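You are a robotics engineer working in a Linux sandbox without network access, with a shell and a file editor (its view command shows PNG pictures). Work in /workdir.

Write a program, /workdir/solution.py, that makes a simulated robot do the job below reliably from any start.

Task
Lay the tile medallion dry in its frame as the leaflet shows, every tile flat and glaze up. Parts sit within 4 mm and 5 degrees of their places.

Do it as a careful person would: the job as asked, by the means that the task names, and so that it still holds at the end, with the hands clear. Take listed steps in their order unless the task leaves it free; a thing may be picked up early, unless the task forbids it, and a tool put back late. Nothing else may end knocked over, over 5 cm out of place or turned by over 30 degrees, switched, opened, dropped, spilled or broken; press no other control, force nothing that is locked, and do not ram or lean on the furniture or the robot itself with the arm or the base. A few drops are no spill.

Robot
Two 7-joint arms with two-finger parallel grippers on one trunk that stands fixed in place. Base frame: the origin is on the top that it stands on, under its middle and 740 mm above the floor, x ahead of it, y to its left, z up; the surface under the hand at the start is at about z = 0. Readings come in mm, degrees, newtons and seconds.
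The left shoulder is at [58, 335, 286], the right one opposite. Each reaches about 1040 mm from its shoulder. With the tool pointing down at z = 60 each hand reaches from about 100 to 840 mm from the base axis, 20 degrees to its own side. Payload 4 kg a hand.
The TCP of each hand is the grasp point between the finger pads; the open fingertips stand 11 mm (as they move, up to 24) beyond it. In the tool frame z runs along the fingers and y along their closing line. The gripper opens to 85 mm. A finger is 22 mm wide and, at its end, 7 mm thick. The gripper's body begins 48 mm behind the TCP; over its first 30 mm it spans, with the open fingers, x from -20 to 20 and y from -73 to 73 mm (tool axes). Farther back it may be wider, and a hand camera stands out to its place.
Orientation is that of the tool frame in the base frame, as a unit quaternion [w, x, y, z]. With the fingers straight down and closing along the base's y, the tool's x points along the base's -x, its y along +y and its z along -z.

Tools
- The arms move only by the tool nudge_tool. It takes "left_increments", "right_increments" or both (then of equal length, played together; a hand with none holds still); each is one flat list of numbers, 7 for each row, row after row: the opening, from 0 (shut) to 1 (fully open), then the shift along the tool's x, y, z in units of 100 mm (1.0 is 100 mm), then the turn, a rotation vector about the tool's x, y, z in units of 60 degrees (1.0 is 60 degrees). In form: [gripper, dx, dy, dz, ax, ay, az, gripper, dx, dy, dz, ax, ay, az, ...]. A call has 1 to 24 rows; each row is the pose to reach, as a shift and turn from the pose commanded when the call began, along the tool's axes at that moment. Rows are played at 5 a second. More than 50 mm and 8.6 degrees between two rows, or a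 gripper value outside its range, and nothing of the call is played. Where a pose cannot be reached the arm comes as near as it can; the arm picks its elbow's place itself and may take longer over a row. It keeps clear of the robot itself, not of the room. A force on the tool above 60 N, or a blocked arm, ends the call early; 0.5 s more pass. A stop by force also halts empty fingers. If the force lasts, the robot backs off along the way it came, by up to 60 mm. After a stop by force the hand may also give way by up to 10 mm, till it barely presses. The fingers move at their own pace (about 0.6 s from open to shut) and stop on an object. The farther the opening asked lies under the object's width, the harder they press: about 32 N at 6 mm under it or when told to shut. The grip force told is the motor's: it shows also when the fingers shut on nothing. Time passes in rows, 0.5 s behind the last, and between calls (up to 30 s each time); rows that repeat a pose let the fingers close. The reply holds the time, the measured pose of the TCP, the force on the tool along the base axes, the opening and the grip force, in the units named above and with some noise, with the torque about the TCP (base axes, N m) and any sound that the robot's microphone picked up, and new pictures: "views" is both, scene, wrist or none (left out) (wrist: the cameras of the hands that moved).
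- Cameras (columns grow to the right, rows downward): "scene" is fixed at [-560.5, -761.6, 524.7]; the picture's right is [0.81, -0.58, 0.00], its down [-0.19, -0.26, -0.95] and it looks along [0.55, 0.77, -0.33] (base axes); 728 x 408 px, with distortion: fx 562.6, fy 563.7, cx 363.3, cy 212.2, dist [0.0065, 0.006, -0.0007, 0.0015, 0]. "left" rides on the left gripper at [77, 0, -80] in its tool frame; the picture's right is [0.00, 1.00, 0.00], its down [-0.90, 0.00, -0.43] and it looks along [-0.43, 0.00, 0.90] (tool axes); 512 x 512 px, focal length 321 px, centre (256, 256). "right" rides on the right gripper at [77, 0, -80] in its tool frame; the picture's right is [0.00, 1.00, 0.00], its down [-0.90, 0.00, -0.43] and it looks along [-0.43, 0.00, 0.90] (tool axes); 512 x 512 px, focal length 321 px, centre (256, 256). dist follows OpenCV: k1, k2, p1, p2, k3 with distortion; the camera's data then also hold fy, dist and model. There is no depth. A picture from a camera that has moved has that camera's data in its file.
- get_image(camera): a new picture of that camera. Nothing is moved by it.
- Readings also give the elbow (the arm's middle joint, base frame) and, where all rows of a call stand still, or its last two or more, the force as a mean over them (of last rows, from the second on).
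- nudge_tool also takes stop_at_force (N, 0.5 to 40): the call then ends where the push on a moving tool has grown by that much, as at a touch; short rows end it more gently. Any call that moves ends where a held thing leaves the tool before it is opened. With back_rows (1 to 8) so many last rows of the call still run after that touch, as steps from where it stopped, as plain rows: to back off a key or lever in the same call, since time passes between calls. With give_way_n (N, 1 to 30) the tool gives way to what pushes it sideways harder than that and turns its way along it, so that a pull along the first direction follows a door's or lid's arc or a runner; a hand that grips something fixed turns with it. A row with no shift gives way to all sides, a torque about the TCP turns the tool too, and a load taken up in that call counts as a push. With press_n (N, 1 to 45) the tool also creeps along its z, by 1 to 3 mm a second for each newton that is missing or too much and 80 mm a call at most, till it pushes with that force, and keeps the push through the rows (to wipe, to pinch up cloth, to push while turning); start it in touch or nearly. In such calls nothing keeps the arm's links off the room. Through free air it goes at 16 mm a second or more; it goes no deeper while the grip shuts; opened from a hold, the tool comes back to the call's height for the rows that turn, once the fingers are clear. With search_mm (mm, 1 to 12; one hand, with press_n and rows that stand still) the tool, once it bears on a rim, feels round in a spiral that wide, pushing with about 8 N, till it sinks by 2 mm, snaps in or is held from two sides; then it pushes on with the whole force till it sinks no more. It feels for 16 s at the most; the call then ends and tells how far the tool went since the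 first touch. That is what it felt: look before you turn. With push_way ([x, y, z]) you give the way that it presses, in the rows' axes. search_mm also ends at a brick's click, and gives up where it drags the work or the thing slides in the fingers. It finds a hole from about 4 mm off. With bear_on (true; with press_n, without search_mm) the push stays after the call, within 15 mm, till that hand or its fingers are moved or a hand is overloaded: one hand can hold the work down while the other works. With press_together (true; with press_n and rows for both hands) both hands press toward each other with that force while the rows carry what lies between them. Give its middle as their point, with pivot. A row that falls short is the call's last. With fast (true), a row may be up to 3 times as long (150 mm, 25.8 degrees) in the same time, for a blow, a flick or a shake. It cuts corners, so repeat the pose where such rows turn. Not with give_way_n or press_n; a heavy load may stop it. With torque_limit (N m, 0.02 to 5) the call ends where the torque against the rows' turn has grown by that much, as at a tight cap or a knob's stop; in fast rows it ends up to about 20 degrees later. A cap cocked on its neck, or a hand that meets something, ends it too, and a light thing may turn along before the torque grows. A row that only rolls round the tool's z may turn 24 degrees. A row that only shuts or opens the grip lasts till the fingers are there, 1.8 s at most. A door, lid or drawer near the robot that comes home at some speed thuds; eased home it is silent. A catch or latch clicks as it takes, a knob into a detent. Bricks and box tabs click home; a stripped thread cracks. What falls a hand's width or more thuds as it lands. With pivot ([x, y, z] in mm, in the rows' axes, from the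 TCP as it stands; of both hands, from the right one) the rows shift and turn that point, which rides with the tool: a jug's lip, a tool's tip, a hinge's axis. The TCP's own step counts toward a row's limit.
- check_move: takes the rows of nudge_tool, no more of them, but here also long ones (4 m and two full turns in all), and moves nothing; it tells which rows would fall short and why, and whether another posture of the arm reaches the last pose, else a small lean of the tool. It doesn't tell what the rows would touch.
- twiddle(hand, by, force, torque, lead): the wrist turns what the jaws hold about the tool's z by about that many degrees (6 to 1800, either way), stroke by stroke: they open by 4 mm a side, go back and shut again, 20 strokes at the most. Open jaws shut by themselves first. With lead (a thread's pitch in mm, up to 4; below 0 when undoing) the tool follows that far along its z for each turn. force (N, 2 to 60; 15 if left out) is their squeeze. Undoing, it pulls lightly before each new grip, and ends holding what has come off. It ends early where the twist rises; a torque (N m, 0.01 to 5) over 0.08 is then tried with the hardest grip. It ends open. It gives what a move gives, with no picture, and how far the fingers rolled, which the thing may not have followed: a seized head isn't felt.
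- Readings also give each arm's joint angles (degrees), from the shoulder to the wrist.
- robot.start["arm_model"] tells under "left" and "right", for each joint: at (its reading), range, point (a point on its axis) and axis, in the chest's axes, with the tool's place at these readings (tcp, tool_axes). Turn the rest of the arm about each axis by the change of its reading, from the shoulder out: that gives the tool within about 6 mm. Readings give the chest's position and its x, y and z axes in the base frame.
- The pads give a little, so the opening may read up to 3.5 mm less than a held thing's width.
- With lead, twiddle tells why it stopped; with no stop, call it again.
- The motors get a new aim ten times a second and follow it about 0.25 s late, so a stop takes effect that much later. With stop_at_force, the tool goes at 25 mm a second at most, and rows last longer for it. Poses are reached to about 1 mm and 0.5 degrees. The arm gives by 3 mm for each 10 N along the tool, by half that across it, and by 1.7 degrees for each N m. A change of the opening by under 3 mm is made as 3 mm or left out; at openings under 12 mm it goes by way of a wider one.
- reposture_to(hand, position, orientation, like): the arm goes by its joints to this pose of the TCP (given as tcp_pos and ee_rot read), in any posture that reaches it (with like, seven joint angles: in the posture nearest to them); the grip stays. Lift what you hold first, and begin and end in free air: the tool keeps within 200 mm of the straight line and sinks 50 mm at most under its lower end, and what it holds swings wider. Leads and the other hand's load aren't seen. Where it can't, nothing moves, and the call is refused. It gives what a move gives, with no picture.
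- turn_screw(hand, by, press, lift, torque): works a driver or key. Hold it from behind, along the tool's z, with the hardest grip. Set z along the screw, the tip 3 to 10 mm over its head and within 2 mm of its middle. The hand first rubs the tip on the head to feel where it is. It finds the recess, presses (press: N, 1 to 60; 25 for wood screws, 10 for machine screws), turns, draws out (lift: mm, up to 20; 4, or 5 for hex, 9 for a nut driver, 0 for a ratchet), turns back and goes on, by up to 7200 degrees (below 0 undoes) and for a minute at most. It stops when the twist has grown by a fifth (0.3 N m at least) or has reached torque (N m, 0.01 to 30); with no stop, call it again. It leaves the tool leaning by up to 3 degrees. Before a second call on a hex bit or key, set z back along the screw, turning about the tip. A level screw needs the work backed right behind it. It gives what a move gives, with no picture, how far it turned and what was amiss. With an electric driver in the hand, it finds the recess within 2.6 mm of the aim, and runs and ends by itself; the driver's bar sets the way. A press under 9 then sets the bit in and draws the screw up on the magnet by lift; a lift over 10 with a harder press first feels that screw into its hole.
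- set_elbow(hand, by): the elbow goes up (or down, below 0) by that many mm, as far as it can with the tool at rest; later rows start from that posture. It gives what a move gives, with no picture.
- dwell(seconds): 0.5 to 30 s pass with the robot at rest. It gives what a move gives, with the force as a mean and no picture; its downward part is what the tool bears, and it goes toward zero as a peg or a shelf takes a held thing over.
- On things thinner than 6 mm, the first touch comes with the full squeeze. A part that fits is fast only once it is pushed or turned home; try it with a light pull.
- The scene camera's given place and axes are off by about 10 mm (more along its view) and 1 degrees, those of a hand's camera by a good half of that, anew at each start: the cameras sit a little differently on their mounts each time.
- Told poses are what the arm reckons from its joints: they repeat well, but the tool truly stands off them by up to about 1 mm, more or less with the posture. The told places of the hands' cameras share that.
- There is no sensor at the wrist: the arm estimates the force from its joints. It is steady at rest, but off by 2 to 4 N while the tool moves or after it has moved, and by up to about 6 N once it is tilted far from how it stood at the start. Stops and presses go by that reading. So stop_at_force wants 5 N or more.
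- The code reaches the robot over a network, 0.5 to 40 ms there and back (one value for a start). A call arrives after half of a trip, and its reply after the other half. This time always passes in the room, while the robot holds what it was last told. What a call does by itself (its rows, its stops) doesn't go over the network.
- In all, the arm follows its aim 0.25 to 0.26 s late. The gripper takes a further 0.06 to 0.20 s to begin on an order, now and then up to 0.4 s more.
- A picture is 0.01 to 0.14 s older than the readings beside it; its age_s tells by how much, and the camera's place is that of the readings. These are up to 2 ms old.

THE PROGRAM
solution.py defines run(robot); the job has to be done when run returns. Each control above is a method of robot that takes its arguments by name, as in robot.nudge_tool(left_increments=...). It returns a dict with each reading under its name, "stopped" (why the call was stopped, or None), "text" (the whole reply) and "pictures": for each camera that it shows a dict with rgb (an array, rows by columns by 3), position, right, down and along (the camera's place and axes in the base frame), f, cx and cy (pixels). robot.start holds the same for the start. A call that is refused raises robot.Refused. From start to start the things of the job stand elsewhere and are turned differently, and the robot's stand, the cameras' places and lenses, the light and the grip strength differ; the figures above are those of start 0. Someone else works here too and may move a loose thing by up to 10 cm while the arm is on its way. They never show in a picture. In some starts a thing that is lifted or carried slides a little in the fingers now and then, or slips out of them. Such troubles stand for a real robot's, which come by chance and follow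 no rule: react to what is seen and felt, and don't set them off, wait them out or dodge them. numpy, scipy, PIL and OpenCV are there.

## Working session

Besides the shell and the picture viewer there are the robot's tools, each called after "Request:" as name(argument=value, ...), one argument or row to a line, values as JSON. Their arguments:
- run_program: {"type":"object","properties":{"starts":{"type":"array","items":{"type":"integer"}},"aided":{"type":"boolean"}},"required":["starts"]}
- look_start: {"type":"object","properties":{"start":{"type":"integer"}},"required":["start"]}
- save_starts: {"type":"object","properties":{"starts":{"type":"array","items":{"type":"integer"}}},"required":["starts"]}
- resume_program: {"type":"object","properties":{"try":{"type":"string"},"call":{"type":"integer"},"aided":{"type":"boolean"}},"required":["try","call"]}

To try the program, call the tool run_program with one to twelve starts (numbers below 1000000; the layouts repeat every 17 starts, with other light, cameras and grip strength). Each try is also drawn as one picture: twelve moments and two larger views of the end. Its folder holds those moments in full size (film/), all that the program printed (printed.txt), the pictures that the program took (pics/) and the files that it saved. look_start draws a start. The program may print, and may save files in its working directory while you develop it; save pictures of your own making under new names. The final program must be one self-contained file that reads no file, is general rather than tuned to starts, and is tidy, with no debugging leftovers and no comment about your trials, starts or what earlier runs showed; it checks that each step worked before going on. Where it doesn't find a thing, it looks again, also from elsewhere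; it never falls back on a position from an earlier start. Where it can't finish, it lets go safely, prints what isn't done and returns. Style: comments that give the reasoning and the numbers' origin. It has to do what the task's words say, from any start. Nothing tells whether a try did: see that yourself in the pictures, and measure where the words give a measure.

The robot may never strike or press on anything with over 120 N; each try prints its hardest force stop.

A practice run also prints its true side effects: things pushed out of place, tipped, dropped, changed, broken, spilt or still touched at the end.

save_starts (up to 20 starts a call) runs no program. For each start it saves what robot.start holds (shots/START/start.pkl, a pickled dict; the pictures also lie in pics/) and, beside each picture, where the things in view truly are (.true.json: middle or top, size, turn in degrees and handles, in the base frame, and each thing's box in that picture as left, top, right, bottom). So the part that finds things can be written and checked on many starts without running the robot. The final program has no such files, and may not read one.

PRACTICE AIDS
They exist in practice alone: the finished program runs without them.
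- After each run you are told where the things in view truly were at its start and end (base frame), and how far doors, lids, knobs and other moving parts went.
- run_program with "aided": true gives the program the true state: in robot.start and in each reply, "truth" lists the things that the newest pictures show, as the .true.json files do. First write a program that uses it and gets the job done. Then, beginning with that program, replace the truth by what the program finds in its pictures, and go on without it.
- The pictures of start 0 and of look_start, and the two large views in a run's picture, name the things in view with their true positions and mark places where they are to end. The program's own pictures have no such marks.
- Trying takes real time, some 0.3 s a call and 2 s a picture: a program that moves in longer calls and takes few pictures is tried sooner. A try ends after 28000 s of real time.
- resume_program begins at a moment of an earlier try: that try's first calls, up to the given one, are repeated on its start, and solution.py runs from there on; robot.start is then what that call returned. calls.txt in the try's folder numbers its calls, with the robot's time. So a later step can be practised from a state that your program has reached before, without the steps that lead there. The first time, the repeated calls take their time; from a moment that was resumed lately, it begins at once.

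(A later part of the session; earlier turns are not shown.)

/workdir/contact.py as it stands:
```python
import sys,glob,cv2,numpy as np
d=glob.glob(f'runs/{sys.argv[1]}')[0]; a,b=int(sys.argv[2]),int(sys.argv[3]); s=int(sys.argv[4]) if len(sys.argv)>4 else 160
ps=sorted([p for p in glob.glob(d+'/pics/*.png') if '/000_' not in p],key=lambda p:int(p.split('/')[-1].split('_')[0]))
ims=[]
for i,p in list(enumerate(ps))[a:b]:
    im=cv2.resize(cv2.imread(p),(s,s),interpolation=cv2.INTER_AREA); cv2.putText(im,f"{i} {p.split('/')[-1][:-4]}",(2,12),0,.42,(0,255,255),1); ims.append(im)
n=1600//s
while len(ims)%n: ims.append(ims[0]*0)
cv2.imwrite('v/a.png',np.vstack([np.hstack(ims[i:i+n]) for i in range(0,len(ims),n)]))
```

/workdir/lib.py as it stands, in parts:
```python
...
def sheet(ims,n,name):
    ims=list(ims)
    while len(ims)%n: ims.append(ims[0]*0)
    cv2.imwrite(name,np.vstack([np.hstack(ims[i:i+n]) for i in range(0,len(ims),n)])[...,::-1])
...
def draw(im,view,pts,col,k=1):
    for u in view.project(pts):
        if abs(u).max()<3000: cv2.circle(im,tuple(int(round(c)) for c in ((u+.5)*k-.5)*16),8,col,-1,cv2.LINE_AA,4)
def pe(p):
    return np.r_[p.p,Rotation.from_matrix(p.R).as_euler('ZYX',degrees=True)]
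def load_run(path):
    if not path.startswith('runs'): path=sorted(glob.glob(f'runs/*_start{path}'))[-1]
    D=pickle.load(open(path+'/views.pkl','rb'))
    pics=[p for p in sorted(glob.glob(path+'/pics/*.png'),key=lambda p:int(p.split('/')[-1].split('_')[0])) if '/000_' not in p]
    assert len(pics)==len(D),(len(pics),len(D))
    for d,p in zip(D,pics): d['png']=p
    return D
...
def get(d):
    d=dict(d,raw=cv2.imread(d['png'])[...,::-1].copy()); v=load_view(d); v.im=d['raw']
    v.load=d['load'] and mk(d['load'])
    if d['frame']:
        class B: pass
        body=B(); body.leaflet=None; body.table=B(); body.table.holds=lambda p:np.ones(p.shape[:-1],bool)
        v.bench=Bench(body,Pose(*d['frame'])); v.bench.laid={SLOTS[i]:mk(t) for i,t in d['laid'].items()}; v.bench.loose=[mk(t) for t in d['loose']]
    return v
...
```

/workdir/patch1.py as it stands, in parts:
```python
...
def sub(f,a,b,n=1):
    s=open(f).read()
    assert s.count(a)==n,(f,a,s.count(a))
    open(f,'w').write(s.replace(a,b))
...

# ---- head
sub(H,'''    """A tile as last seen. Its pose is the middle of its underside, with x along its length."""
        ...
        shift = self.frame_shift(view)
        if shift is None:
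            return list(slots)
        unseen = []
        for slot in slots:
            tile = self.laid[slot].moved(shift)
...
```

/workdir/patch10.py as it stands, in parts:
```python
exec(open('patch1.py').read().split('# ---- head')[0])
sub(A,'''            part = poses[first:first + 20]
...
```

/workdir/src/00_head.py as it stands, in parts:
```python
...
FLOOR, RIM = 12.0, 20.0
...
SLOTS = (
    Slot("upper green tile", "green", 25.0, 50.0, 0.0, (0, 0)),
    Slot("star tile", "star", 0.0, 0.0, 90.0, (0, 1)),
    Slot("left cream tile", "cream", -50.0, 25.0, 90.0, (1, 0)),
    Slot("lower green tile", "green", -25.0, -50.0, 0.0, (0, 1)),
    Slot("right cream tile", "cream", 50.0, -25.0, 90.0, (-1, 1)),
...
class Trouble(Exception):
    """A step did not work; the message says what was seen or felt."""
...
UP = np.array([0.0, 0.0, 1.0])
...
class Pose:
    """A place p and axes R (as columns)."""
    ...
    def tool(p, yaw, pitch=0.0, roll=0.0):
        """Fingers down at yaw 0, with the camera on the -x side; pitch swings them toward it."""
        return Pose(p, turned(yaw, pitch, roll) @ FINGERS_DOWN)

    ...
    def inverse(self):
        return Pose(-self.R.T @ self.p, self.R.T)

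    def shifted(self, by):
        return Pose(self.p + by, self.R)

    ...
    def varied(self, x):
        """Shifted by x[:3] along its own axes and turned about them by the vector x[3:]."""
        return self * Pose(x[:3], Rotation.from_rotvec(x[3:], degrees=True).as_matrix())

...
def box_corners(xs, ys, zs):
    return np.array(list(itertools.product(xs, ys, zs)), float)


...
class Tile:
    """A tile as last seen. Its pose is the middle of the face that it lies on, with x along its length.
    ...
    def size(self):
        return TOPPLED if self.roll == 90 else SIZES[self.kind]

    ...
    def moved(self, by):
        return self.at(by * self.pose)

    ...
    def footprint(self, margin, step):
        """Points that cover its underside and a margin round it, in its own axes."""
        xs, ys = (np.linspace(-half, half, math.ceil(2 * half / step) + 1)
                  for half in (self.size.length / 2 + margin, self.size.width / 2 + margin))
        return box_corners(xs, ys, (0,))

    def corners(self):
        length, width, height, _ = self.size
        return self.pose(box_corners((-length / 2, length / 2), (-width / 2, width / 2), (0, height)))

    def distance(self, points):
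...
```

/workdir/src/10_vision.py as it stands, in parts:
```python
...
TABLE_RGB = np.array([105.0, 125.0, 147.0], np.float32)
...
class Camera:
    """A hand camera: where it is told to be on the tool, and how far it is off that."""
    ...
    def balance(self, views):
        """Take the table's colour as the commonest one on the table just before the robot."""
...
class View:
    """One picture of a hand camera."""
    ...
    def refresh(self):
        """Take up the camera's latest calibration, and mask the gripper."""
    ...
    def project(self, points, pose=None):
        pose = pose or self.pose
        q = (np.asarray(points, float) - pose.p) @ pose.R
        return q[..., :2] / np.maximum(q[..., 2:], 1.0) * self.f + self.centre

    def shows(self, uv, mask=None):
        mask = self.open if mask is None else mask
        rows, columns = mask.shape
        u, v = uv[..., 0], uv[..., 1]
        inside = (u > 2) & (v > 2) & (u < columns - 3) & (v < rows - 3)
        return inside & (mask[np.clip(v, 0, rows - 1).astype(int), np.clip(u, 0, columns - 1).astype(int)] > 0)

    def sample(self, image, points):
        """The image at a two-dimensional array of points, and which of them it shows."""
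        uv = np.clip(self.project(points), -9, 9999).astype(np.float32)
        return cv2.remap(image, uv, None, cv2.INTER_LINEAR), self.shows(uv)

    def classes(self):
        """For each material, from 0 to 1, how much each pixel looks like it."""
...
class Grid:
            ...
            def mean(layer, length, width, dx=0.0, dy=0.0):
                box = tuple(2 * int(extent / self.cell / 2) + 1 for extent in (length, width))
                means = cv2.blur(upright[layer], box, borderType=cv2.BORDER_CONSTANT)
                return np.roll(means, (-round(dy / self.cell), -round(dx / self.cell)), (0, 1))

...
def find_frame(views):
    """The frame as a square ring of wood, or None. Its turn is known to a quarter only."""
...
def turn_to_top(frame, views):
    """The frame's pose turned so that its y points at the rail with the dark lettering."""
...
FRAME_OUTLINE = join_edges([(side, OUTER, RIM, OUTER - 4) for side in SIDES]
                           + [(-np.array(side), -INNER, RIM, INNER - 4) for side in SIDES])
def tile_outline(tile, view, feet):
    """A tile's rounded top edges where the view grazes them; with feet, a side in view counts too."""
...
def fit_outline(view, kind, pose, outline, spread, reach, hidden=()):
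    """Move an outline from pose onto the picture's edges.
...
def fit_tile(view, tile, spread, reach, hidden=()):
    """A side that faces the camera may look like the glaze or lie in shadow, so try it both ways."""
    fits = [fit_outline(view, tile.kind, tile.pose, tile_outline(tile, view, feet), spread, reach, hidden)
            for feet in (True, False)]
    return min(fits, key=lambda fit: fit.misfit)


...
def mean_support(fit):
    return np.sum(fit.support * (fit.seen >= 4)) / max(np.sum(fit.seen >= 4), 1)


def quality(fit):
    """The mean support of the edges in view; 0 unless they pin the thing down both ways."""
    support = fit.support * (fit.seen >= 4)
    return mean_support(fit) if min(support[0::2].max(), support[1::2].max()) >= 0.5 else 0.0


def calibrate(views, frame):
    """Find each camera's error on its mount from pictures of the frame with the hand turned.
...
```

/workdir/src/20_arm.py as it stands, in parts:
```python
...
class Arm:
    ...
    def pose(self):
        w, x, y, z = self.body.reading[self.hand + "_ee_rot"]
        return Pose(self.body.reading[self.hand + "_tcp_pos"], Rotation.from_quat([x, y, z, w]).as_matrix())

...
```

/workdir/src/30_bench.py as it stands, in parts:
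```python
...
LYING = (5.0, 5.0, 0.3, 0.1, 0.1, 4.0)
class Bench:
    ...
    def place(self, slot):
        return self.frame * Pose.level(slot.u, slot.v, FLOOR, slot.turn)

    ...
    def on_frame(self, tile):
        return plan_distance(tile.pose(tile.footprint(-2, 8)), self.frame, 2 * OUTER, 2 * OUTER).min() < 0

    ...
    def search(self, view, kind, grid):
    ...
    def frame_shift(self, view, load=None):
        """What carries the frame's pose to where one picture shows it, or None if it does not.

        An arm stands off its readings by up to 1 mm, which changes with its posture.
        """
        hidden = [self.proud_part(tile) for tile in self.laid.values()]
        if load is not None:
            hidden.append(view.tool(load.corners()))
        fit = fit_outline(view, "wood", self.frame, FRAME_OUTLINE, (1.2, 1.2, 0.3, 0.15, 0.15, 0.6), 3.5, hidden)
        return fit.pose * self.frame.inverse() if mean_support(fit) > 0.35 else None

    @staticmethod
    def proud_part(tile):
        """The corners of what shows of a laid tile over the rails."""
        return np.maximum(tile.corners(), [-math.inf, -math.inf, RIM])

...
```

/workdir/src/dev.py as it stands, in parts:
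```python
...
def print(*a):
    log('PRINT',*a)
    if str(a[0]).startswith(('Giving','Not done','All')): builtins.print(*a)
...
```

View /workdir/v/a.png

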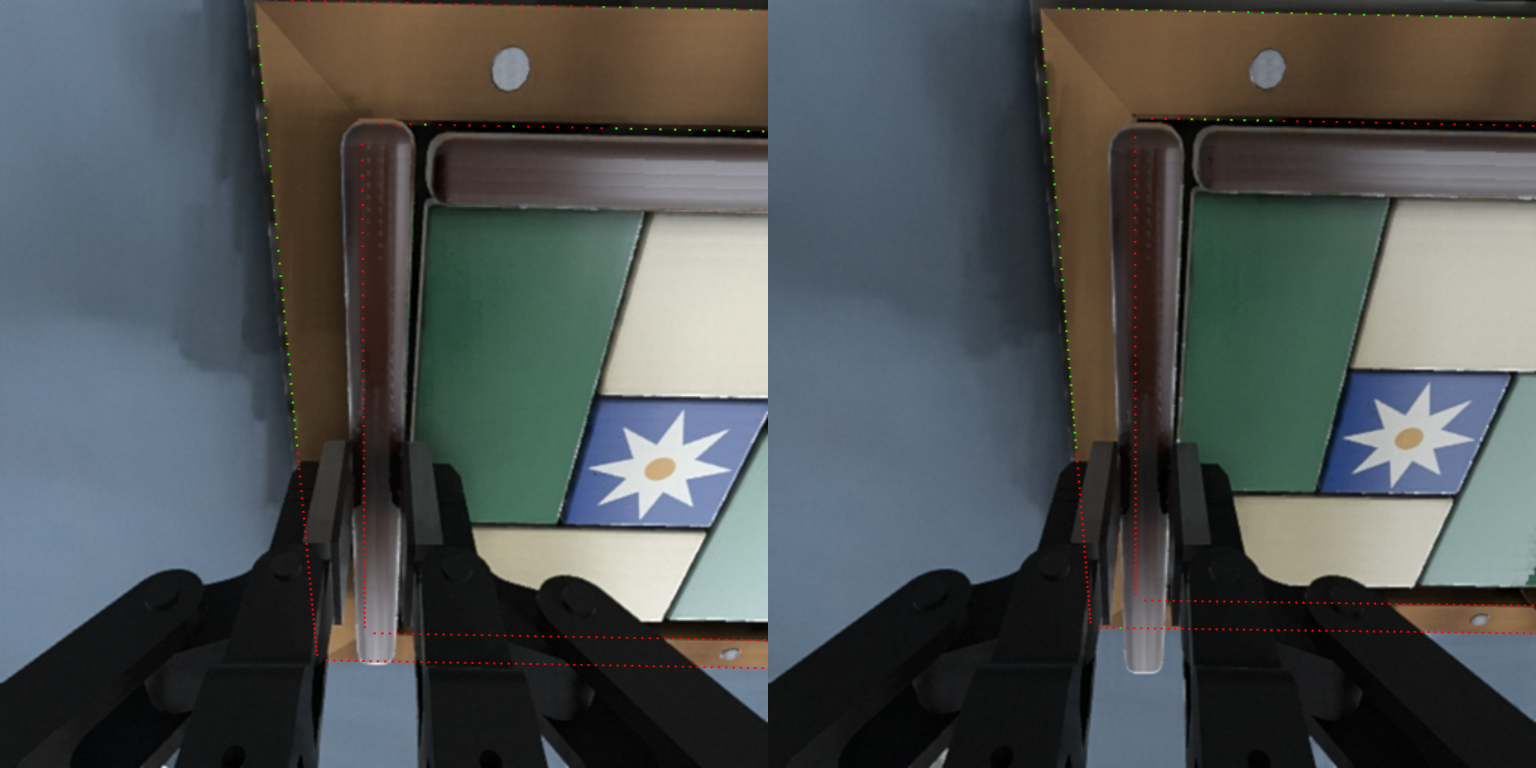

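```bash
cd /workdir && cat > t_shift2.py <<'EOF'
exec(open('lib.py').read())
D=load_run('runs/028_start70002')
d0='runs/027_start70002/pics/'
pics=[p for p in sorted(glob.glob(d0+'*.png'),key=lambda p:int(p.split('/')[-1].split('_')[0])) if '/000_' not in p]
cams={}
for h in ('left','right'):
    r=[d for d in D if d['hand']==h][-1]; c=Camera.__new__(Camera); c.mount=Pose(*r['mount']); c.error=np.zeros(6); c.calibrated=False; c.table_rgb=TABLE_RGB; cams[h]=c; print(h,r['error'],r['table'])
def mkv(p,op=85):
    j=json.load(open(p[:-4]+'.json')); j['rgb']=cv2.imread(p)[...,::-1]; return View(cams[p[:-4].split('_')[-1]],j,op)
views=[mkv(p) for p in pics[:8]]
for c in cams.values(): c.balance([v for v in views if v.camera is c])
for v in views: v.refresh()
fr=find_frame(views); close=[mkv(p) for p in pics[8:20]]
print([p.split('/')[-1] for p in pics[:22]])
ex=calibrate(close,fr)
for v in close: v.refresh()
ex=turn_to_top(ex,close); print(pe(ex),pe(Pose(*D[-1]['frame'])),[(c.error,c.table_rgb) for c in cams.values()])
ref=get(D[73]); b=ref.bench; b.frame=ex
for name in ('383_right','386_right','422_right','456_right','491_right','493_right'):
  for along in (0,8,-8):
    v=mkv(d0+name+'.png',12.7); load=Tile('pencil',ref.load.pose.shifted([along,0,0]))
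    hidden=[b.proud_part(t) for t in b.laid.values()]+[v.tool(load.corners())]
    fit=fit_outline(v,'wood',b.frame,FRAME_OUTLINE,(1.2,1.2,0.3,0.15,0.15,0.6),3.5,hidden)
    print(name,fit.seen,fit.support,round(mean_support(fit),2),pe(b.frame.inverse()*fit.pose))
EOF
python3 t_shift2.py; grep -n "" runs/027_start70002/calls.txt | sed -n 335,372p | awk '{printf "%s %s %s; ", $1,$2,$4}'; cat runs/027_start70002/printed.txt
```

```text
left [ 0.85 -1.2  -9.67 -0.29 -0.04  0.26] [ 95.   111.22 126.33]
right [ 1.78 -0.03  2.09 -0.59 -0.15 -0.92] [ 96.89 114.22 132.22]
['008_left.png', '011_left.png', '013_left.png', '016_left.png', '020_right.png', '022_right.png', '025_right.png', '027_right.png', '035_left.png', '039_left.png', '042_left.png', '046_left.png', '049_left.png', '053_left.png', '058_right.png', '061_right.png', '066_right.png', '069_right.png', '073_right.png', '076_right.png', '084_left.png', '088_left.png']
[309.77 -40.68   0.   -90.     0.     0.  ] [309.86 -40.67   0.   -90.     0.     0.  ] [(array([ 1.09, -1.21, -9.73, -0.3 , -0.08,  0.26]), array([ 94.89, 111.  , 126.11], dtype=float32)), (array([ 1.75, -0.4 ,  2.16, -0.65, -0.16, -0.91]), array([ 98.56, 116.22, 134.56], dtype=float32))]
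383_right [ 1.  0. 29. 38.  0.  0. 30.  0.] [1.  0.  1.  1.  0.  0.  0.6 0. ] 0.87 [-1.09  0.07  0.01 -0.03 -0.   -0.  ]
383_right [ 1.  0. 33. 38.  0.  0. 26.  0.] [1. 0. 0. 1. 0. 0. 0. 0.] 0.33 [-0.04  0.08 -0.01 -0.02  0.    0.  ]
383_right [ 1.  0. 33. 37.  0.  0. 30.  2.] [0.   0.   0.   1.   0.   0.   0.77 0.  ] 0.59 [ 1.04  0.1  -0.   -0.    0.01  0.  ]
386_right [ 0.  0. 30. 34.  0.  0. 24.  0.] [0. 0. 0. 1. 0. 0. 0. 0.] 0.33 [ 0.    0.25 -0.   -0.04 -0.    0.  ]
386_right [ 0.  0. 30. 34.  0.  0. 24.  0.] [0. 0. 0. 1. 0. 0. 0. 0.] 0.33 [ 0.    0.25 -0.   -0.04 -0.    0.  ]
386_right [ 0.  0. 10. 34.  0.  0. 27.  2.] [0.   0.   1.   1.   0.   0.   0.56 0.  ] 0.85 [-1.14  0.23 -0.   -0.06 -0.01  0.  ]
422_right [ 1.  0. 33. 38.  0.  0. 27.  0.] [1. 0. 0. 1. 0. 0. 0. 0.] 0.33 [-0.04  0.25 -0.01 -0.05  0.    0.  ]
422_right [ 1.  0. 33. 38.  0.  0. 27.  0.] [1. 0. 0. 1. 0. 0. 0. 0.] 0.33 [-0.04  0.25 -0.01 -0.05  0.    0.  ]
422_right [ 1.  0. 33. 38.  0.  0. 29.  2.] [1.   0.   1.   1.   0.   0.   0.38 0.  ] 0.79 [-1.16  0.27  0.01 -0.03 -0.   -0.  ]
456_right [ 1.  0. 33. 38.  0.  0. 26.  0.] [1. 0. 0. 1. 0. 0. 0. 0.] 0.33 [-0.03  0.39 -0.01 -0.04  0.    0.  ]
456_right [ 1.  0. 33. 38.  0.  0. 26.  0.] [1. 0. 0. 1. 0. 0. 0. 0.] 0.33 [-0.03  0.39 -0.01 -0.04  0.    0.  ]
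456_right [ 1.  0. 33. 37.  0.  0. 17.  2.] [0.   0.   0.   1.   0.   0.   0.82 0.  ] 0.61 [ 1.02  0.4  -0.   -0.03  0.01  0.  ]
491_right [ 0.  0. 33. 38.  0.  0. 26.  0.] [0.   0.   1.   1.   0.   0.   0.12 0.  ] 0.71 [-0.9   0.38  0.   -0.   -0.    0.  ]
491_right [ 0.  0. 33. 38.  0.  0. 26.  0.] [0.   0.   1.   1.   0.   0.   0.12 0.  ] 0.71 [-0.9   0.38  0.   -0.   -0.    0.  ]
491_right [ 0.  0. 33. 38.  0.  0. 29.  2.] [0.   0.   1.   1.   0.   0.   0.21 0.  ] 0.74 [-0.9   0.37 -0.   -0.01 -0.    0.  ]
493_right [ 0.  0. 27. 34.  0.  0. 23.  0.] [0.   0.   1.   1.   0.   0.   0.87 0.  ] 0.96 [-1.18  0.11  0.   -0.   -0.01  0.  ]
493_right [ 0.  0. 27. 34.  0.  0. 23.  0.] [0.   0.   1.   1.   0.   0.   0.87 0.  ] 0.96 [-1.18  0.11  0.   -0.   -0.01  0.  ]
493_right [ 0.  0. 26. 34.  0.  0. 26.  1.] [0.   0.   1.   1.   0.   0.   0.88 0.  ] 0.96 [-1.18  0.09 -0.   -0.02 -0.01  0.  ]
335:335 426.7 nudge_tool; 336:336 428.0 nudge_tool; 337:337 429.8 nudge_tool; 338:338 430.9 nudge_tool; 339:339 432.2 nudge_tool; 340:340 432.2 get_image; 341:341 436.8 nudge_tool; 342:342 437.9 nudge_tool; 343:343 438.8 nudge_tool; 344:344 438.8 get_image; 345:345 440.2 nudge_tool; 346:346 440.2 get_image; 347:347 441.4 nudge_tool; 348:348 443.6 nudge_tool; 349:349 446.6 nudge_tool; 350:350 447.8 nudge_tool; 351:351 449.7 nudge_tool; 352:352 451.2 nudge_tool; 353:353 452.2 nudge_tool; 354:354 457.5 nudge_tool; 355:355 459.1 nudge_tool; 356:356 459.1 check_move; 357:357 463.3 nudge_tool; 358:358 463.3 get_image; 359:359 467.7 nudge_tool; 360:360 468.6 nudge_tool; 361:361 468.7 check_move; 362:362 473.2 nudge_tool; 363:363 474.1 nudge_tool; 364:364 474.1 get_image; 365:365 474.4 check_move; 366:366 475.5 nudge_tool; 367:367 477.1 nudge_tool; 368:368 477.1 get_image; 369:369 477.3 check_move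; 370:370 478.2 nudge_tool; 371:371 479.1 nudge_tool; 372:372 481.7 nudge_tool; Setback: the left arm was stopped (stopped in row 4 (left hand): the held thing left the tool; the commanded pose is now the measured one).
Setback: the frame does not show under the held tile.
Setback: the frame does not show under the held tile.
Setback: the frame does not show under the held tile.
All nine tiles lie in their places.
```

```bash
cd /workdir && python3 contact.py 027_start70003 52 102
```

```text
(no output)
```

View /workdir/v/a.png

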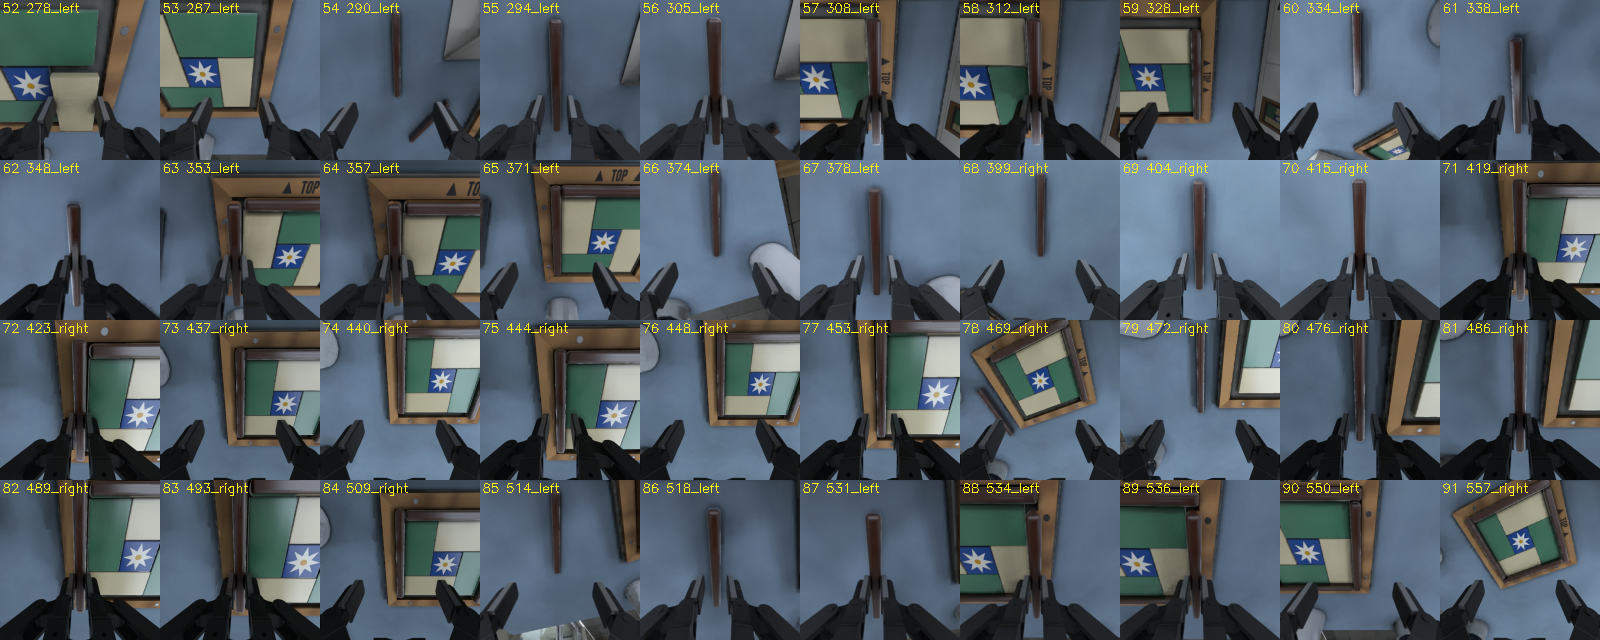

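```bash
cd /workdir && cat > replay.py <<'EOF'
exec(open('lib.py').read())
def rebuild(run,devrun):
    D=load_run(devrun); d0=f'runs/{run}/pics/'
    pics=[p for p in sorted(glob.glob(d0+'*.png'),key=lambda p:int(p.split('/')[-1].split('_')[0])) if '/000_' not in p]
    cams={}
    for h in ('left','right'):
        r=[d for d in D if d['hand']==h][-1]; c=Camera.__new__(Camera); c.mount=Pose(*r['mount']); c.error=np.zeros(6); c.calibrated=False; c.table_rgb=TABLE_RGB; cams[h]=c
    def mkv(i,op=85):
        p=pics[i]; j=json.load(open(p[:-4]+'.json')); j['rgb']=cv2.imread(p)[...,::-1]; return View(cams[p[:-4].split('_')[-1]],j,op)
    views=[mkv(i) for i in range(8)]
    for c in cams.values(): c.balance([v for v in views if v.camera is c])
    for v in views: v.refresh()
    fr=find_frame(views); close=[mkv(i) for i in range(8,20)]
    ex=calibrate(close,fr)
    for v in close: v.refresh()
    ex=turn_to_top(ex,close); b=get(D[-1]).bench; b.frame=ex; b.loose=[]
    return mkv,b
EOF
cat > t_off.py <<'EOF'
exec(open('replay.py').read())
mkv,b=rebuild('027_start70003','runs/028_start70003')
ims=[]
for i in (73,74):
    v=mkv(i)
    b.laid={s:Tile(s.kind,b.place(s)) for s in SLOTS[:8]}
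    s=SLOTS[7]; shift=b.frame_shift(v); tile=b.laid[s].moved(shift)
    fit=fit_tile(v,tile,LYING,4.0); st=fit_tile(v,tile,(0.3,0.3,0.1,0.1,0.1,0.2),2.0)
    print(pe(b.frame.inverse()*shift*b.frame)); print('free',pe(tile.pose.inverse()*fit.pose),fit.seen,fit.support,quality(fit)); print('stay',pe(tile.pose.inverse()*st.pose),st.seen,st.support,mean_support(st))
    k=2; im=cv2.resize(v.raw,None,fx=k,fy=k,interpolation=cv2.INTER_CUBIC)
    draw(im,v,tile.pose(tile_outline(tile,v,False).points),(255,0,0),k); draw(im,v,fit.pose(tile_outline(tile,v,False).points),(0,255,0),k); ims.append(im[:900,250:850])
sheet(ims,2,'v/a.png')
EOF
python3 t_off.py
```

```text
[-0.26  0.48  0.06  0.   -0.04 -0.01]
free [ 5.15 -1.09  0.03 -0.1  -0.    0.  ] [ 7. 51.  7. 51.] [1.   0.73 0.   0.96] 0.6715686274509804
stay [-0.1  -0.14 -0.01  0.01  0.01  0.  ] [ 7. 51.  7. 51.] [0.29 0.55 0.   0.35] 0.2969187675070028
[ 0.09  0.44 -0.01 -0.01  0.01 -0.01]
free [-1.28 -1.19  0.09 -0.04 -0.01  0.  ] [ 7. 51.  7. 51.] [1.   0.86 1.   1.  ] 0.9656862745098039
stay [-0.21 -0.24 -0.01 -0.02  0.01  0.01] [ 7. 51.  7. 51.] [1.   0.88 0.   0.31] 0.5490196078431373
```

View /workdir/v/a.png

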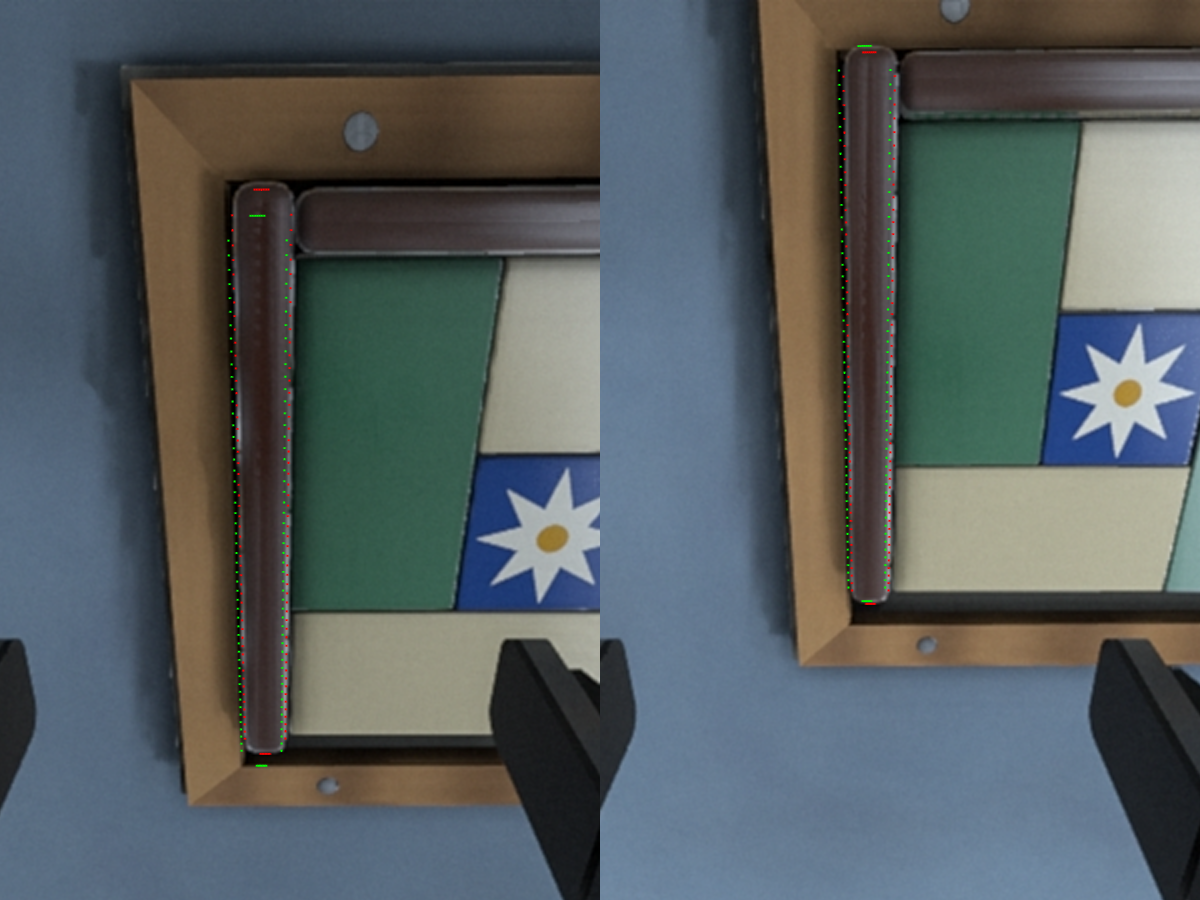

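```bash
cd /workdir && ls -d runs/*/views.pkl | wc -l && cat > t_shift3.py <<'EOF'
exec(open('lib.py').read())
import collections
res=[]
def shift_fit(v,margin):
    b=v.bench
    hidden=[]
    for t in b.laid.values():
        c=t.pose(np.vstack([t.footprint(margin if t.kind=='pencil' else 0,300)+UP*z for z in (0,t.size.height)]))
        hidden.append(np.maximum(c,[-math.inf,-math.inf,RIM]))
    if v.load is not None: hidden.append(v.tool(v.load.corners()))
    return fit_outline(v,'wood',b.frame,FRAME_OUTLINE,(1.2,1.2,0.3,0.15,0.15,0.6),3.5,hidden)
for f in sorted(glob.glob('runs/01[7-9]*/views.pkl')+glob.glob('runs/02*/views.pkl')):
    try: D=load_run(f[:-10])
    except Exception as e: continue
    for i,d in enumerate(D):
        if not d['laid'] or max(d['laid'])<5: continue
        v=get(d)
        if np.linalg.norm((v.tool.p-v.bench.frame.p)[:2])>130 or (v.load is not None and v.tool.p[2]>90): continue
        if v.load is not None and np.linalg.norm((v.tool(v.load.pose.p)-v.bench.place(SLOTS[len(d['laid'])]).p)[:2])>10: continue
        r=[]
        for m in (0,3):
            fit=shift_fit(v,m); r+=[mean_support(fit),*pe(v.bench.frame.inverse()*fit.pose)[[0,1,3]],(fit.seen>=4).sum()]
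        res.append((f[5:-10],i,v.load is not None,r))
pickle.dump(res,open('v/shift.pkl','wb'))
R=np.array([r[3] for r in res]); L=np.array([r[2] for r in res])
for name,m in (('load',L),('free',~L)):
    print(name,m.sum())
    for o in (0,5): print(' support pct',np.percentile(R[m,o],[0,1,5,25,50]),'shift rms',R[m,o+1:o+4].std(0),'max',np.abs(R[m,o+1:o+4]).max(0),'edges',np.bincount(R[m,o+4].astype(int)))
for r in res:
    if abs(r[3][1]-r[3][6])>0.6 or abs(r[3][2]-r[3][7])>0.6 or min(r[3][0],r[3][5])<0.55: print(r[:3],np.array(r[3]))
EOF
time python3 t_shift3.py
```

```text
61
load 140
 support pct [0.45 0.5  0.5  0.71 1.  ] shift rms [0.54 0.39 0.07] max [1.43 1.41 0.18] edges [ 0 44 53 42  1]
 support pct [0.45 0.5  0.96 1.   1.  ] shift rms [0.5  0.32 0.06] max [1.43 1.28 0.15] edges [ 0 88 46  6]
free 137
 support pct [0.5  0.63 0.7  0.82 1.  ] shift rms [0.52 0.46 0.05] max [1.41 2.14 0.15] edges [ 0  0 15 13 54 34 19  2]
 support pct [0.75 0.75 0.91 1.   1.  ] shift rms [0.5  0.43 0.05] max [1.41 2.14 0.15] edges [ 0  0 20 29 68 15  4  1]
('017_start110', 73, True) [ 0.5  -0.9  -0.    0.09  2.    1.   -0.91 -0.    0.1   1.  ]
('017_start110', 74, True) [ 0.5  -0.72 -0.04  0.11  2.    1.   -0.72 -0.    0.12  1.  ]
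('018_start119', 63, False) [ 1.    0.54  0.77 -0.04  4.    1.    0.51 -0.07 -0.06  3.  ]
('018_start119', 75, True) [0.5  0.17 0.01 0.01 2.   1.   0.17 0.01 0.   1.  ]
('018_start119', 76, True) [ 0.5  -0.22 -0.    0.02  2.    1.   -0.22 -0.    0.01  1.  ]
('018_start121', 72, True) [ 1.   -1.11  0.08 -0.03  2.    1.   -0.14  0.12  0.01  1.  ]
('018_start121', 73, True) [ 0.96  0.84  0.13  0.05  2.    1.   -0.13  0.08  0.02  1.  ]
('018_start124', 78, False) [ 0.5   0.21 -0.68 -0.03  4.    1.    0.07 -0.66 -0.03  2.  ]
('019_start125', 64, True) [ 1.   -0.25  1.41 -0.04  2.    1.   -0.19 -0.38  0.01  1.  ]
('019_start125', 65, True) [ 0.98 -0.07  0.87 -0.07  2.    1.   -0.01 -0.03 -0.02  1.  ]
('019_start125', 66, False) [ 0.81 -0.24  0.85 -0.03  5.    1.   -0.14  0.11 -0.05  3.  ]
('019_start126', 67, True) [ 1.   -1.33  0.67 -0.06  2.    1.   -0.03  0.68 -0.05  1.  ]
('019_start126', 69, False) [ 1.   -1.32  0.25 -0.04  4.    1.   -0.57  0.23 -0.06  3.  ]
('019_start127', 59, True) [ 1.    0.59  0.8  -0.07  2.    1.    0.59 -0.01 -0.07  1.  ]
('019_start127', 60, True) [ 1.    0.78  0.94 -0.09  2.    1.    0.77  0.08 -0.09  1.  ]
('019_start127', 66, True) [ 1.   -0.81  0.68 -0.04  2.    1.    0.02  0.68 -0.04  1.  ]
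('019_start130', 62, True) [ 1.    0.95  0.75 -0.18  2.    1.    0.98 -0.05 -0.14  2.  ]
('020_start131', 69, True) [ 0.6   1.12 -0.17 -0.15  3.    1.    1.16  1.03 -0.12  2.  ]
('020_start133', 61, True) [ 0.67 -0.22  0.2  -0.01  3.    1.   -0.19 -0.63  0.03  2.  ]
('020_start133', 62, True) [ 0.96 -0.24  0.47 -0.01  2.    1.   -0.16 -0.33  0.06  2.  ]
('020_start133', 63, False) [ 0.81 -0.33  0.33  0.05  5.    1.   -0.35 -0.32 -0.02  3.  ]
('020_start134', 74, True) [ 1.    0.55  1.06 -0.07  2.    1.    0.57  0.18 -0.05  1.  ]
('020_start134', 75, True) [ 1.    0.49  1.16 -0.07  3.    1.    0.51  0.16 -0.05  2.  ]
('020_start134', 80, True) [ 0.5  -0.03  0.47  0.08  2.    0.5  -0.03  0.47  0.08  2.  ]
('020_start134', 81, True) [0.45 0.04 0.18 0.14 2.   0.45 0.04 0.18 0.14 2.  ]
('020_start134', 86, True) [ 0.99 -0.21  1.    0.13  2.    1.   -0.25  0.02  0.09  1.  ]
('020_start134', 87, True) [ 0.99 -0.46  0.92  0.11  2.    0.97 -0.46  0.07  0.12  1.  ]
('020_start135', 71, True) [ 1.   -0.74  1.33  0.16  2.    1.   -0.79 -0.    0.12  1.  ]
('020_start135', 72, True) [ 1.   -0.71  1.37  0.18  2.    1.   -0.74 -0.    0.15  1.  ]
('022_start2001', 74, True) [ 1.    0.61  0.72 -0.1   2.    1.    0.6  -0.04 -0.09  1.  ]
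('022_start2001', 75, True) [ 1.    0.41  0.99 -0.09  2.    1.    0.41 -0.02 -0.09  1.  ]
('022_start2001', 76, False) [ 0.98  0.42  0.76 -0.03  4.    1.    0.38  0.01 -0.05  3.  ]
('028_start70001', 69, False) [ 0.97 -0.35  0.62 -0.03  5.    1.   -0.38 -0.23 -0.05  3.  ]
('028_start70001', 73, True) [ 0.98 -0.7   0.49 -0.1   2.    1.   -0.04  0.49 -0.11  1.  ]
('028_start70001', 74, True) [ 0.95 -0.95  0.58 -0.13  2.    1.   -0.09  0.58 -0.14  1.  ]
('028_start70002', 67, True) [ 1.    0.49  0.67 -0.13  2.    1.    0.51 -0.   -0.12  1.  ]
('028_start70002', 68, True) [ 1.    0.4   0.97 -0.1   2.    1.    0.41 -0.   -0.09  1.  ]
('028_start70002', 73, True) [ 0.62  0.64  0.18  0.05  3.    1.   -0.99  0.12 -0.01  2.  ]
('028_start70002', 74, True) [ 0.62  0.56  0.35  0.02  3.    0.5   0.    0.3  -0.03  2.  ]
('028_start70002', 87, True) [ 0.5  -0.13  0.   -0.05  2.    1.   -0.13  0.   -0.04  1.  ]
('028_start70002', 88, True) [ 0.5  -0.18  0.   -0.    2.    1.   -0.19 -0.    0.01  1.  ]
('028_start70003', 75, True) [ 0.67 -0.52  0.7   0.05  3.    1.   -0.52 -0.    0.04  1.  ]
('028_start70003', 76, True) [ 0.67 -0.43  0.76  0.06  3.    1.   -0.45 -0.    0.05  1.  ]
('028_start70003', 77, False) [ 1.   -0.51  0.7   0.04  3.    1.   -0.49  0.08  0.06  2.  ]
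real	0m15.466s
user	0m15.350s
sys	0m0.188s
```

```bash
cd /workdir && cat > patch11.py <<'EOF'
exec(open('patch1.py').read().split('# ---- head')[0])
sub(H,'''    def corners(self):
        length, width, height, _ = self.size
        return self.pose(box_corners((-length / 2, length / 2), (-width / 2, width / 2), (0, height)))
''','''    def corners(self, margin=0.0):
        x, y = self.size.length / 2 + margin, self.size.width / 2 + margin
        return self.pose(box_corners((-x, x), (-y, y), (0, self.size.height)))
''')
sub(B,'''        hidden = [self.proud_part(tile) for tile in self.laid.values()]
''','''        # A pencil tile's brown flank passes for wood, so the rail's edge next to it is left out.
        hidden = [self.proud_part(tile, 3.0 if tile.kind == "pencil" else 0.0) for tile in self.laid.values()]
''')
sub(B,'''    def proud_part(tile):
''','''    def proud_part(tile, margin=0.0):
''')
sub(B,'''np.maximum(tile.corners(), [-math.inf''','''np.maximum(tile.corners(margin), [-math.inf''')
sub(J,'''            if shift is None:
                raise Trouble("the frame does not show under the held tile")
''','''            if shift is None:
                arm.shunned.append(goal * arm.load.pose.inverse())
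                raise Trouble("the frame does not show under the held tile")
''')
EOF
python3 patch11.py && cat > t_pen.py <<'EOF'
exec(open('lib.py').read())
res=[]
for f in sorted(glob.glob('runs/01[7-9]*/views.pkl')+glob.glob('runs/02*/views.pkl')):
    try: D=load_run(f[:-10])
    except Exception as e: continue
    prev=set()
    for i,d in enumerate(D):
        now=set(d['laid'] or ()); new=now-prev; prev=now
        if not d['laid'] or max(d['laid'])<5 or d['load']: continue
        v=get(d); b=v.bench
        if np.linalg.norm((v.tool.p-b.frame.p)[:2])>130: continue
        if not new and v.tool.p[2]<140: continue
        if not new and np.linalg.norm(v.project(b.frame.p+UP*RIM)-[256,190])>30: continue
        shift=b.frame_shift(v)
        if shift is None: print('no shift',f,i); continue
        for k in (new or now):
            if k<5: continue
            for off in (0,5,-5):
                tile=Tile('pencil',b.place(SLOTS[k]).varied([off,0,0,0,0,0])).moved(shift); nominal=shift*b.place(SLOTS[k])
                fit=fit_tile(v,tile,LYING,4.0); st=fit_tile(v,tile,(0.3,0.3,0.1,0.1,0.1,0.2),2.0); st2=fit_tile(v,tile,(0.3,1.0,0.1,0.1,0.1,0.3),2.0)
                res.append(dict(f=f[5:-10],i=i,k=k,new=bool(new),off=off,free=pe(nominal.inverse()*fit.pose)[[0,1,3]],q=quality(fit),sup=fit.support,seen=fit.seen,st=mean_support(st),stsup=st.support,st2=mean_support(st2),st2p=pe(nominal.inverse()*st2.pose)[[0,1,3]],st2sup=st2.support))
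pickle.dump(res,open('v/pen.pkl','wb')); print(len(res))
EOF
time python3 t_pen.py; cat > t_pen2.py <<'EOF'
import pickle,numpy as np
np.set_printoptions(suppress=True,precision=2,linewidth=170)
res=pickle.load(open('v/pen.pkl','rb'))
def old(r):
    if r['st']>max(.35,r['q']-.4): return 'stay'
    return 'free' if r['q']>.6 else 'unseen'
def both(r): return r['sup'][0::2].min()>=.5 and r['seen'].min()>=4
def new(r):
    q=r['q']*both(r)
    if r['st']>max(.35,q-.4): return 'stay'
    return 'free' if q>.6 else 'unseen'
def new2(r):
    if both(r) and r['q']>.75: return 'free'
    return 'stay' if r['st2']>.35 else 'unseen'
def new3(r):
    q=r['q']*both(r)
    if q>.75 and r['st2sup'][0::2].max()<.5: return 'free'
    return 'stay' if r['st2']>.35 else 'unseen'
for isnew in (True,False):
  for off in (0,5,-5):
    R=[r for r in res if r['new']==isnew and r['off']==off]
    for fn in (old,new,new2,new3):
        o=[fn(r) for r in R]; d=[np.hypot(*r['free'][:2]) for r,x in zip(R,o) if x=='free']
        print('laid' if isnew else 'review',off,fn.__name__,len(R),{k:o.count(k) for k in ('stay','free','unseen')},'free>3.2:',sum(x>3.2 for x in d),'max',round(max(d,default=0),1))
EOF
python3 t_pen2.py
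```

```text
702
laid 0 old 92 {'stay': 83, 'free': 9, 'unseen': 0} free>3.2: 0 max 2.5
laid 0 new 92 {'stay': 83, 'free': 6, 'unseen': 3} free>3.2: 0 max 2.5
laid 0 new2 92 {'stay': 21, 'free': 71, 'unseen': 0} free>3.2: 0 max 2.7
laid 0 new3 92 {'stay': 90, 'free': 2, 'unseen': 0} free>3.2: 0 max 2.5
laid 5 old 92 {'stay': 33, 'free': 57, 'unseen': 2} free>3.2: 16 max 10.4
laid 5 new 92 {'stay': 33, 'free': 36, 'unseen': 23} free>3.2: 1 max 3.4
laid 5 new2 92 {'stay': 50, 'free': 37, 'unseen': 5} free>3.2: 1 max 3.4
laid 5 new3 92 {'stay': 52, 'free': 35, 'unseen': 5} free>3.2: 0 max 2.8
laid -5 old 92 {'stay': 53, 'free': 36, 'unseen': 3} free>3.2: 0 max 2.6
laid -5 new 92 {'stay': 54, 'free': 33, 'unseen': 5} free>3.2: 0 max 2.6
laid -5 new2 92 {'stay': 46, 'free': 44, 'unseen': 2} free>3.2: 10 max 7.8
laid -5 new3 92 {'stay': 58, 'free': 32, 'unseen': 2} free>3.2: 0 max 2.6
review 0 old 142 {'stay': 129, 'free': 12, 'unseen': 1} free>3.2: 0 max 2.3
review 0 new 142 {'stay': 131, 'free': 6, 'unseen': 5} free>3.2: 0 max 2.1
review 0 new2 142 {'stay': 78, 'free': 61, 'unseen': 3} free>3.2: 0 max 2.1
review 0 new3 142 {'stay': 136, 'free': 3, 'unseen': 3} free>3.2: 0 max 1.8
review 5 old 142 {'stay': 66, 'free': 39, 'unseen': 37} free>3.2: 0 max 2.3
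review 5 new 142 {'stay': 77, 'free': 23, 'unseen': 42} free>3.2: 0 max 2.0
review 5 new2 142 {'stay': 87, 'free': 22, 'unseen': 33} free>3.2: 0 max 2.0
review 5 new3 142 {'stay': 87, 'free': 22, 'unseen': 33} free>3.2: 0 max 2.0
review -5 old 142 {'stay': 72, 'free': 38, 'unseen': 32} free>3.2: 0 max 3.0
review -5 new 142 {'stay': 73, 'free': 33, 'unseen': 36} free>3.2: 0 max 3.0
review -5 new2 142 {'stay': 85, 'free': 31, 'unseen': 26} free>3.2: 0 max 3.0
review -5 new3 142 {'stay': 85, 'free': 31, 'unseen': 26} free>3.2: 0 max 3.0
real	0m36.132s
user	0m36.228s
sys	0m0.079s
```

```bash
cd /workdir && grep -h -B1 "  level\|PROUD" runs/01[6-9]*/out.txt runs/02*/out.txt | grep "feel" | sed 's/.*left \[//; s/\].*//' | awk '{print $3-3.5}' | sort -n | awk '{a[NR]=$1} END{print NR, a[1],a[2],a[3],a[int(NR/20)],a[int(NR/2)],a[NR-3],a[NR-2],a[NR-1],a[NR]}'
cat > t_pen3.py <<'EOF'
exec(open('lib.py').read())
o=[]
for f in sorted(glob.glob('runs/01[8-9]*/views.pkl')+glob.glob('runs/02*/views.pkl')):
    try: D=load_run(f[:-10])
    except Exception as e: continue
    for i,d in enumerate(D):
        if not d['laid'] or len(d['laid'])<5 or d['load']: continue
        v=get(d); b=v.bench
        if np.linalg.norm((v.tool.p-b.frame.p)[:2])>130 or any(b.on_frame(t) for t in b.loose): continue
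        shift=b.frame_shift(v)
        if shift is None: continue
        for k in range(5,9):
            tile=Tile('pencil',b.place(SLOTS[k])).moved(shift)
            if v.shows(v.project(tile.corners())).mean()<.9: continue
            st=fit_tile(v,tile,(0.3,0.3,0.1,0.1,0.1,0.2),2.0); st2=fit_tile(v,tile,(0.3,1.0,0.1,0.1,0.1,0.3),2.0)
            x,y=np.meshgrid(np.arange(-70,70,2.0),[-2,0,2]); pts=tile.pose(np.dstack([x,y,np.full(x.shape,20)]))
            br,sh=v.sample(v.classes()['pencil'],pts)
            o.append((k in d['laid'],mean_support(st),mean_support(st2),st2.support[1::2].mean(),br[sh].mean()))
o=np.array(o)
for m in (1,0):
    print('there' if m else 'empty',(o[:,0]==m).sum()); print(np.percentile(o[o[:,0]==m,1:],[0,2,10,50,90,98,100],axis=0).T)
EOF
python3 t_pen3.py
```

```text
116 -1.2 -0.9 -0.9 -0.8 -0.2 0.5 0.6 0.8 0.8
there 168
[[0.2  0.27 0.47 0.75 0.93 0.98 0.99]
 [0.28 0.39 0.55 0.82 0.99 1.   1.  ]
 [0.35 0.56 0.63 0.83 0.99 1.   1.  ]
 [0.51 0.89 0.98 1.   1.   1.   1.  ]]
empty 43
[[0.   0.   0.   0.25 0.41 0.47 0.5 ]
 [0.   0.   0.   0.25 0.47 0.49 0.5 ]
 [0.   0.   0.   0.34 0.88 0.97 0.99]
 [0.   0.   0.   0.04 0.13 0.15 0.16]]
```

```bash
cd /workdir && cat > t_al2.py <<'EOF'
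import re,glob,numpy as np
o=[]
for f in sorted(glob.glob('runs/*/out.txt')):
    for l in open(f):
        m=re.search(r'load (\S+) \[(.*?)\] at \[(.*?)\] TRUE \[(.*?)\] y(\S+) t(\S+)',l)
        if not m: continue
        at=np.array(m[3].split(),float); tr=np.array(m[4].replace(',',' ').split(),float); op=float(m[1])
        if at[2]>60 or abs(at[5])>10: continue
        h=10 if op<16 else 5
        if 16<=op<30: continue
        a=np.radians(at[3]); d=tr-at[:3]-[0,0,h]
        o.append((op<16,d[0]*np.cos(a)+d[1]*np.sin(a),d[2],float(m[6]) if m[6]!='None' else 0,f[5:-8],l[:14]))
P=[x for x in o if x[0]]; W=[x for x in o if not x[0]]
for n,S in (('pencil',P),('wall',W)):
    A=np.array([x[1:4] for x in S]); print(n,len(S)); print(np.percentile(A,[0,1,5,50,95,99,100],axis=0).T.round(1))
for x in P:
    if abs(x[1])>2.6 or x[3]>2.5: print(x[4],x[5],np.round(x[1:4],1))
EOF
python3 t_al2.py | head -70
```

```text
pencil 354
[[-8.00e+00 -5.10e+00 -1.40e+00  1.00e-01  1.60e+00  2.20e+00  1.03e+01]
 [-5.50e+00 -4.90e+00 -2.70e+00 -1.00e-01  7.00e-01  1.20e+00  1.90e+00]
 [ 0.00e+00  0.00e+00  0.00e+00  0.00e+00  1.79e+02  1.80e+02  1.80e+02]]
wall 457
[[ -3.4  -2.1  -1.3   0.    1.4   2.1   5.4]
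 [-13.9  -1.7  -0.7   0.1   1.6   2.6   3.3]
 [  0.    0.    0.    0.    3.   14.   34. ]]
010_start34 [370 545s v77] [10.3 -0.9  0. ]
010_start34 [372 546s v78] [0.  0.6 5. ]
010_start37 [293 448s v71] [ 2.2 -2.8  7. ]
010_start37 [333 504s v80] [-1.4 -2.1  3. ]
012_start31 [459 636s v88] [ -0.6   0.3 180. ]
012_start31 [464 644s v89] [1.0e-01 2.0e-01 1.8e+02]
012_start31 [467 648s v90] [ -0.6   0.5 180. ]
012_start32 [684 949s v121 [ -0.   -2.4 179. ]
012_start32 [688 955s v122 [ -1.2  -5.2 178. ]
012_start32 [692 958s v123 [ -1.2  -4.5 178. ]
012_start32 [700 967s v124 [ -1.1  -4.7 180. ]
012_start32 [703 970s v125 [ -0.6  -4.9 180. ]
012_start32 [715 983s v126 [ -0.8  -5.  180. ]
012_start32 [719 987s v127 [ -0.8  -4.5 180. ]
012_start33 [449 627s v85] [-5.0e-01 -1.0e-01  1.8e+02]
012_start33 [452 631s v86] [ -0.5  -2.  179. ]
012_start33 [454 632s v87] [ -0.4  -0.9 179. ]
012_start33 [517 707s v98] [-0. -2.  3.]
012_start33 [520 709s v99] [-0.3 -1.9  3. ]
012_start38 [415 582s v80] [0.1 0.8 9. ]
012_start38 [729 1159s v13 [  0.9   1.2 180. ]
012_start38 [757 1192s v14 [ -0.5   0.3 179. ]
012_start38 [759 1194s v14 [ -0.5   0.2 179. ]
012_start46 [517 714s v98] [-3.4 -0.4  0. ]
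012_start46 [525 722s v99] [-2.8  0.7  2. ]
012_start46 [527 723s v100 [-5.   0.5  1. ]
012_start46 [534 731s v101 [-4.1  1.6  3. ]
012_start46 [536 732s v102 [-6.8  1.3  2. ]
012_start46 [545 742s v103 [-5.2  0.6  3. ]
012_start46 [548 744s v104 [-8.   1.1  2. ]
014_start34 [629 766s v121 [0.9 0.6 4. ]
014_start38 [564 727s v95] [  0.3   0.2 180. ]
014_start38 [642 853s v101 [-1.9 -2.   3. ]
014_start38 [644 854s v102 [-1.6 -1.8  3. ]
014_start39 [460 585s v93] [-5.9 -0.3  8. ]
014_start39 [463 588s v94] [-3.   0.9  3. ]
014_start39 [465 591s v95] [-3.5  0.5  3. ]
014_start39 [473 600s v96] [-3.   1.9  3. ]
014_start39 [477 604s v97] [-3.6  1.9  2. ]
016_start40 [635 881s v133 [ -0.5   0.2 180. ]
016_start40 [686 962s v137 [  0.2   0.6 180. ]
016_start41 [445 577s v87] [ -0.9   0.2 180. ]
016_start41 [894 1185s v15 [-0.4 -5.1  4. ]
016_start42 [768 1008s v13 [  0.5  -0.4 180. ]
```

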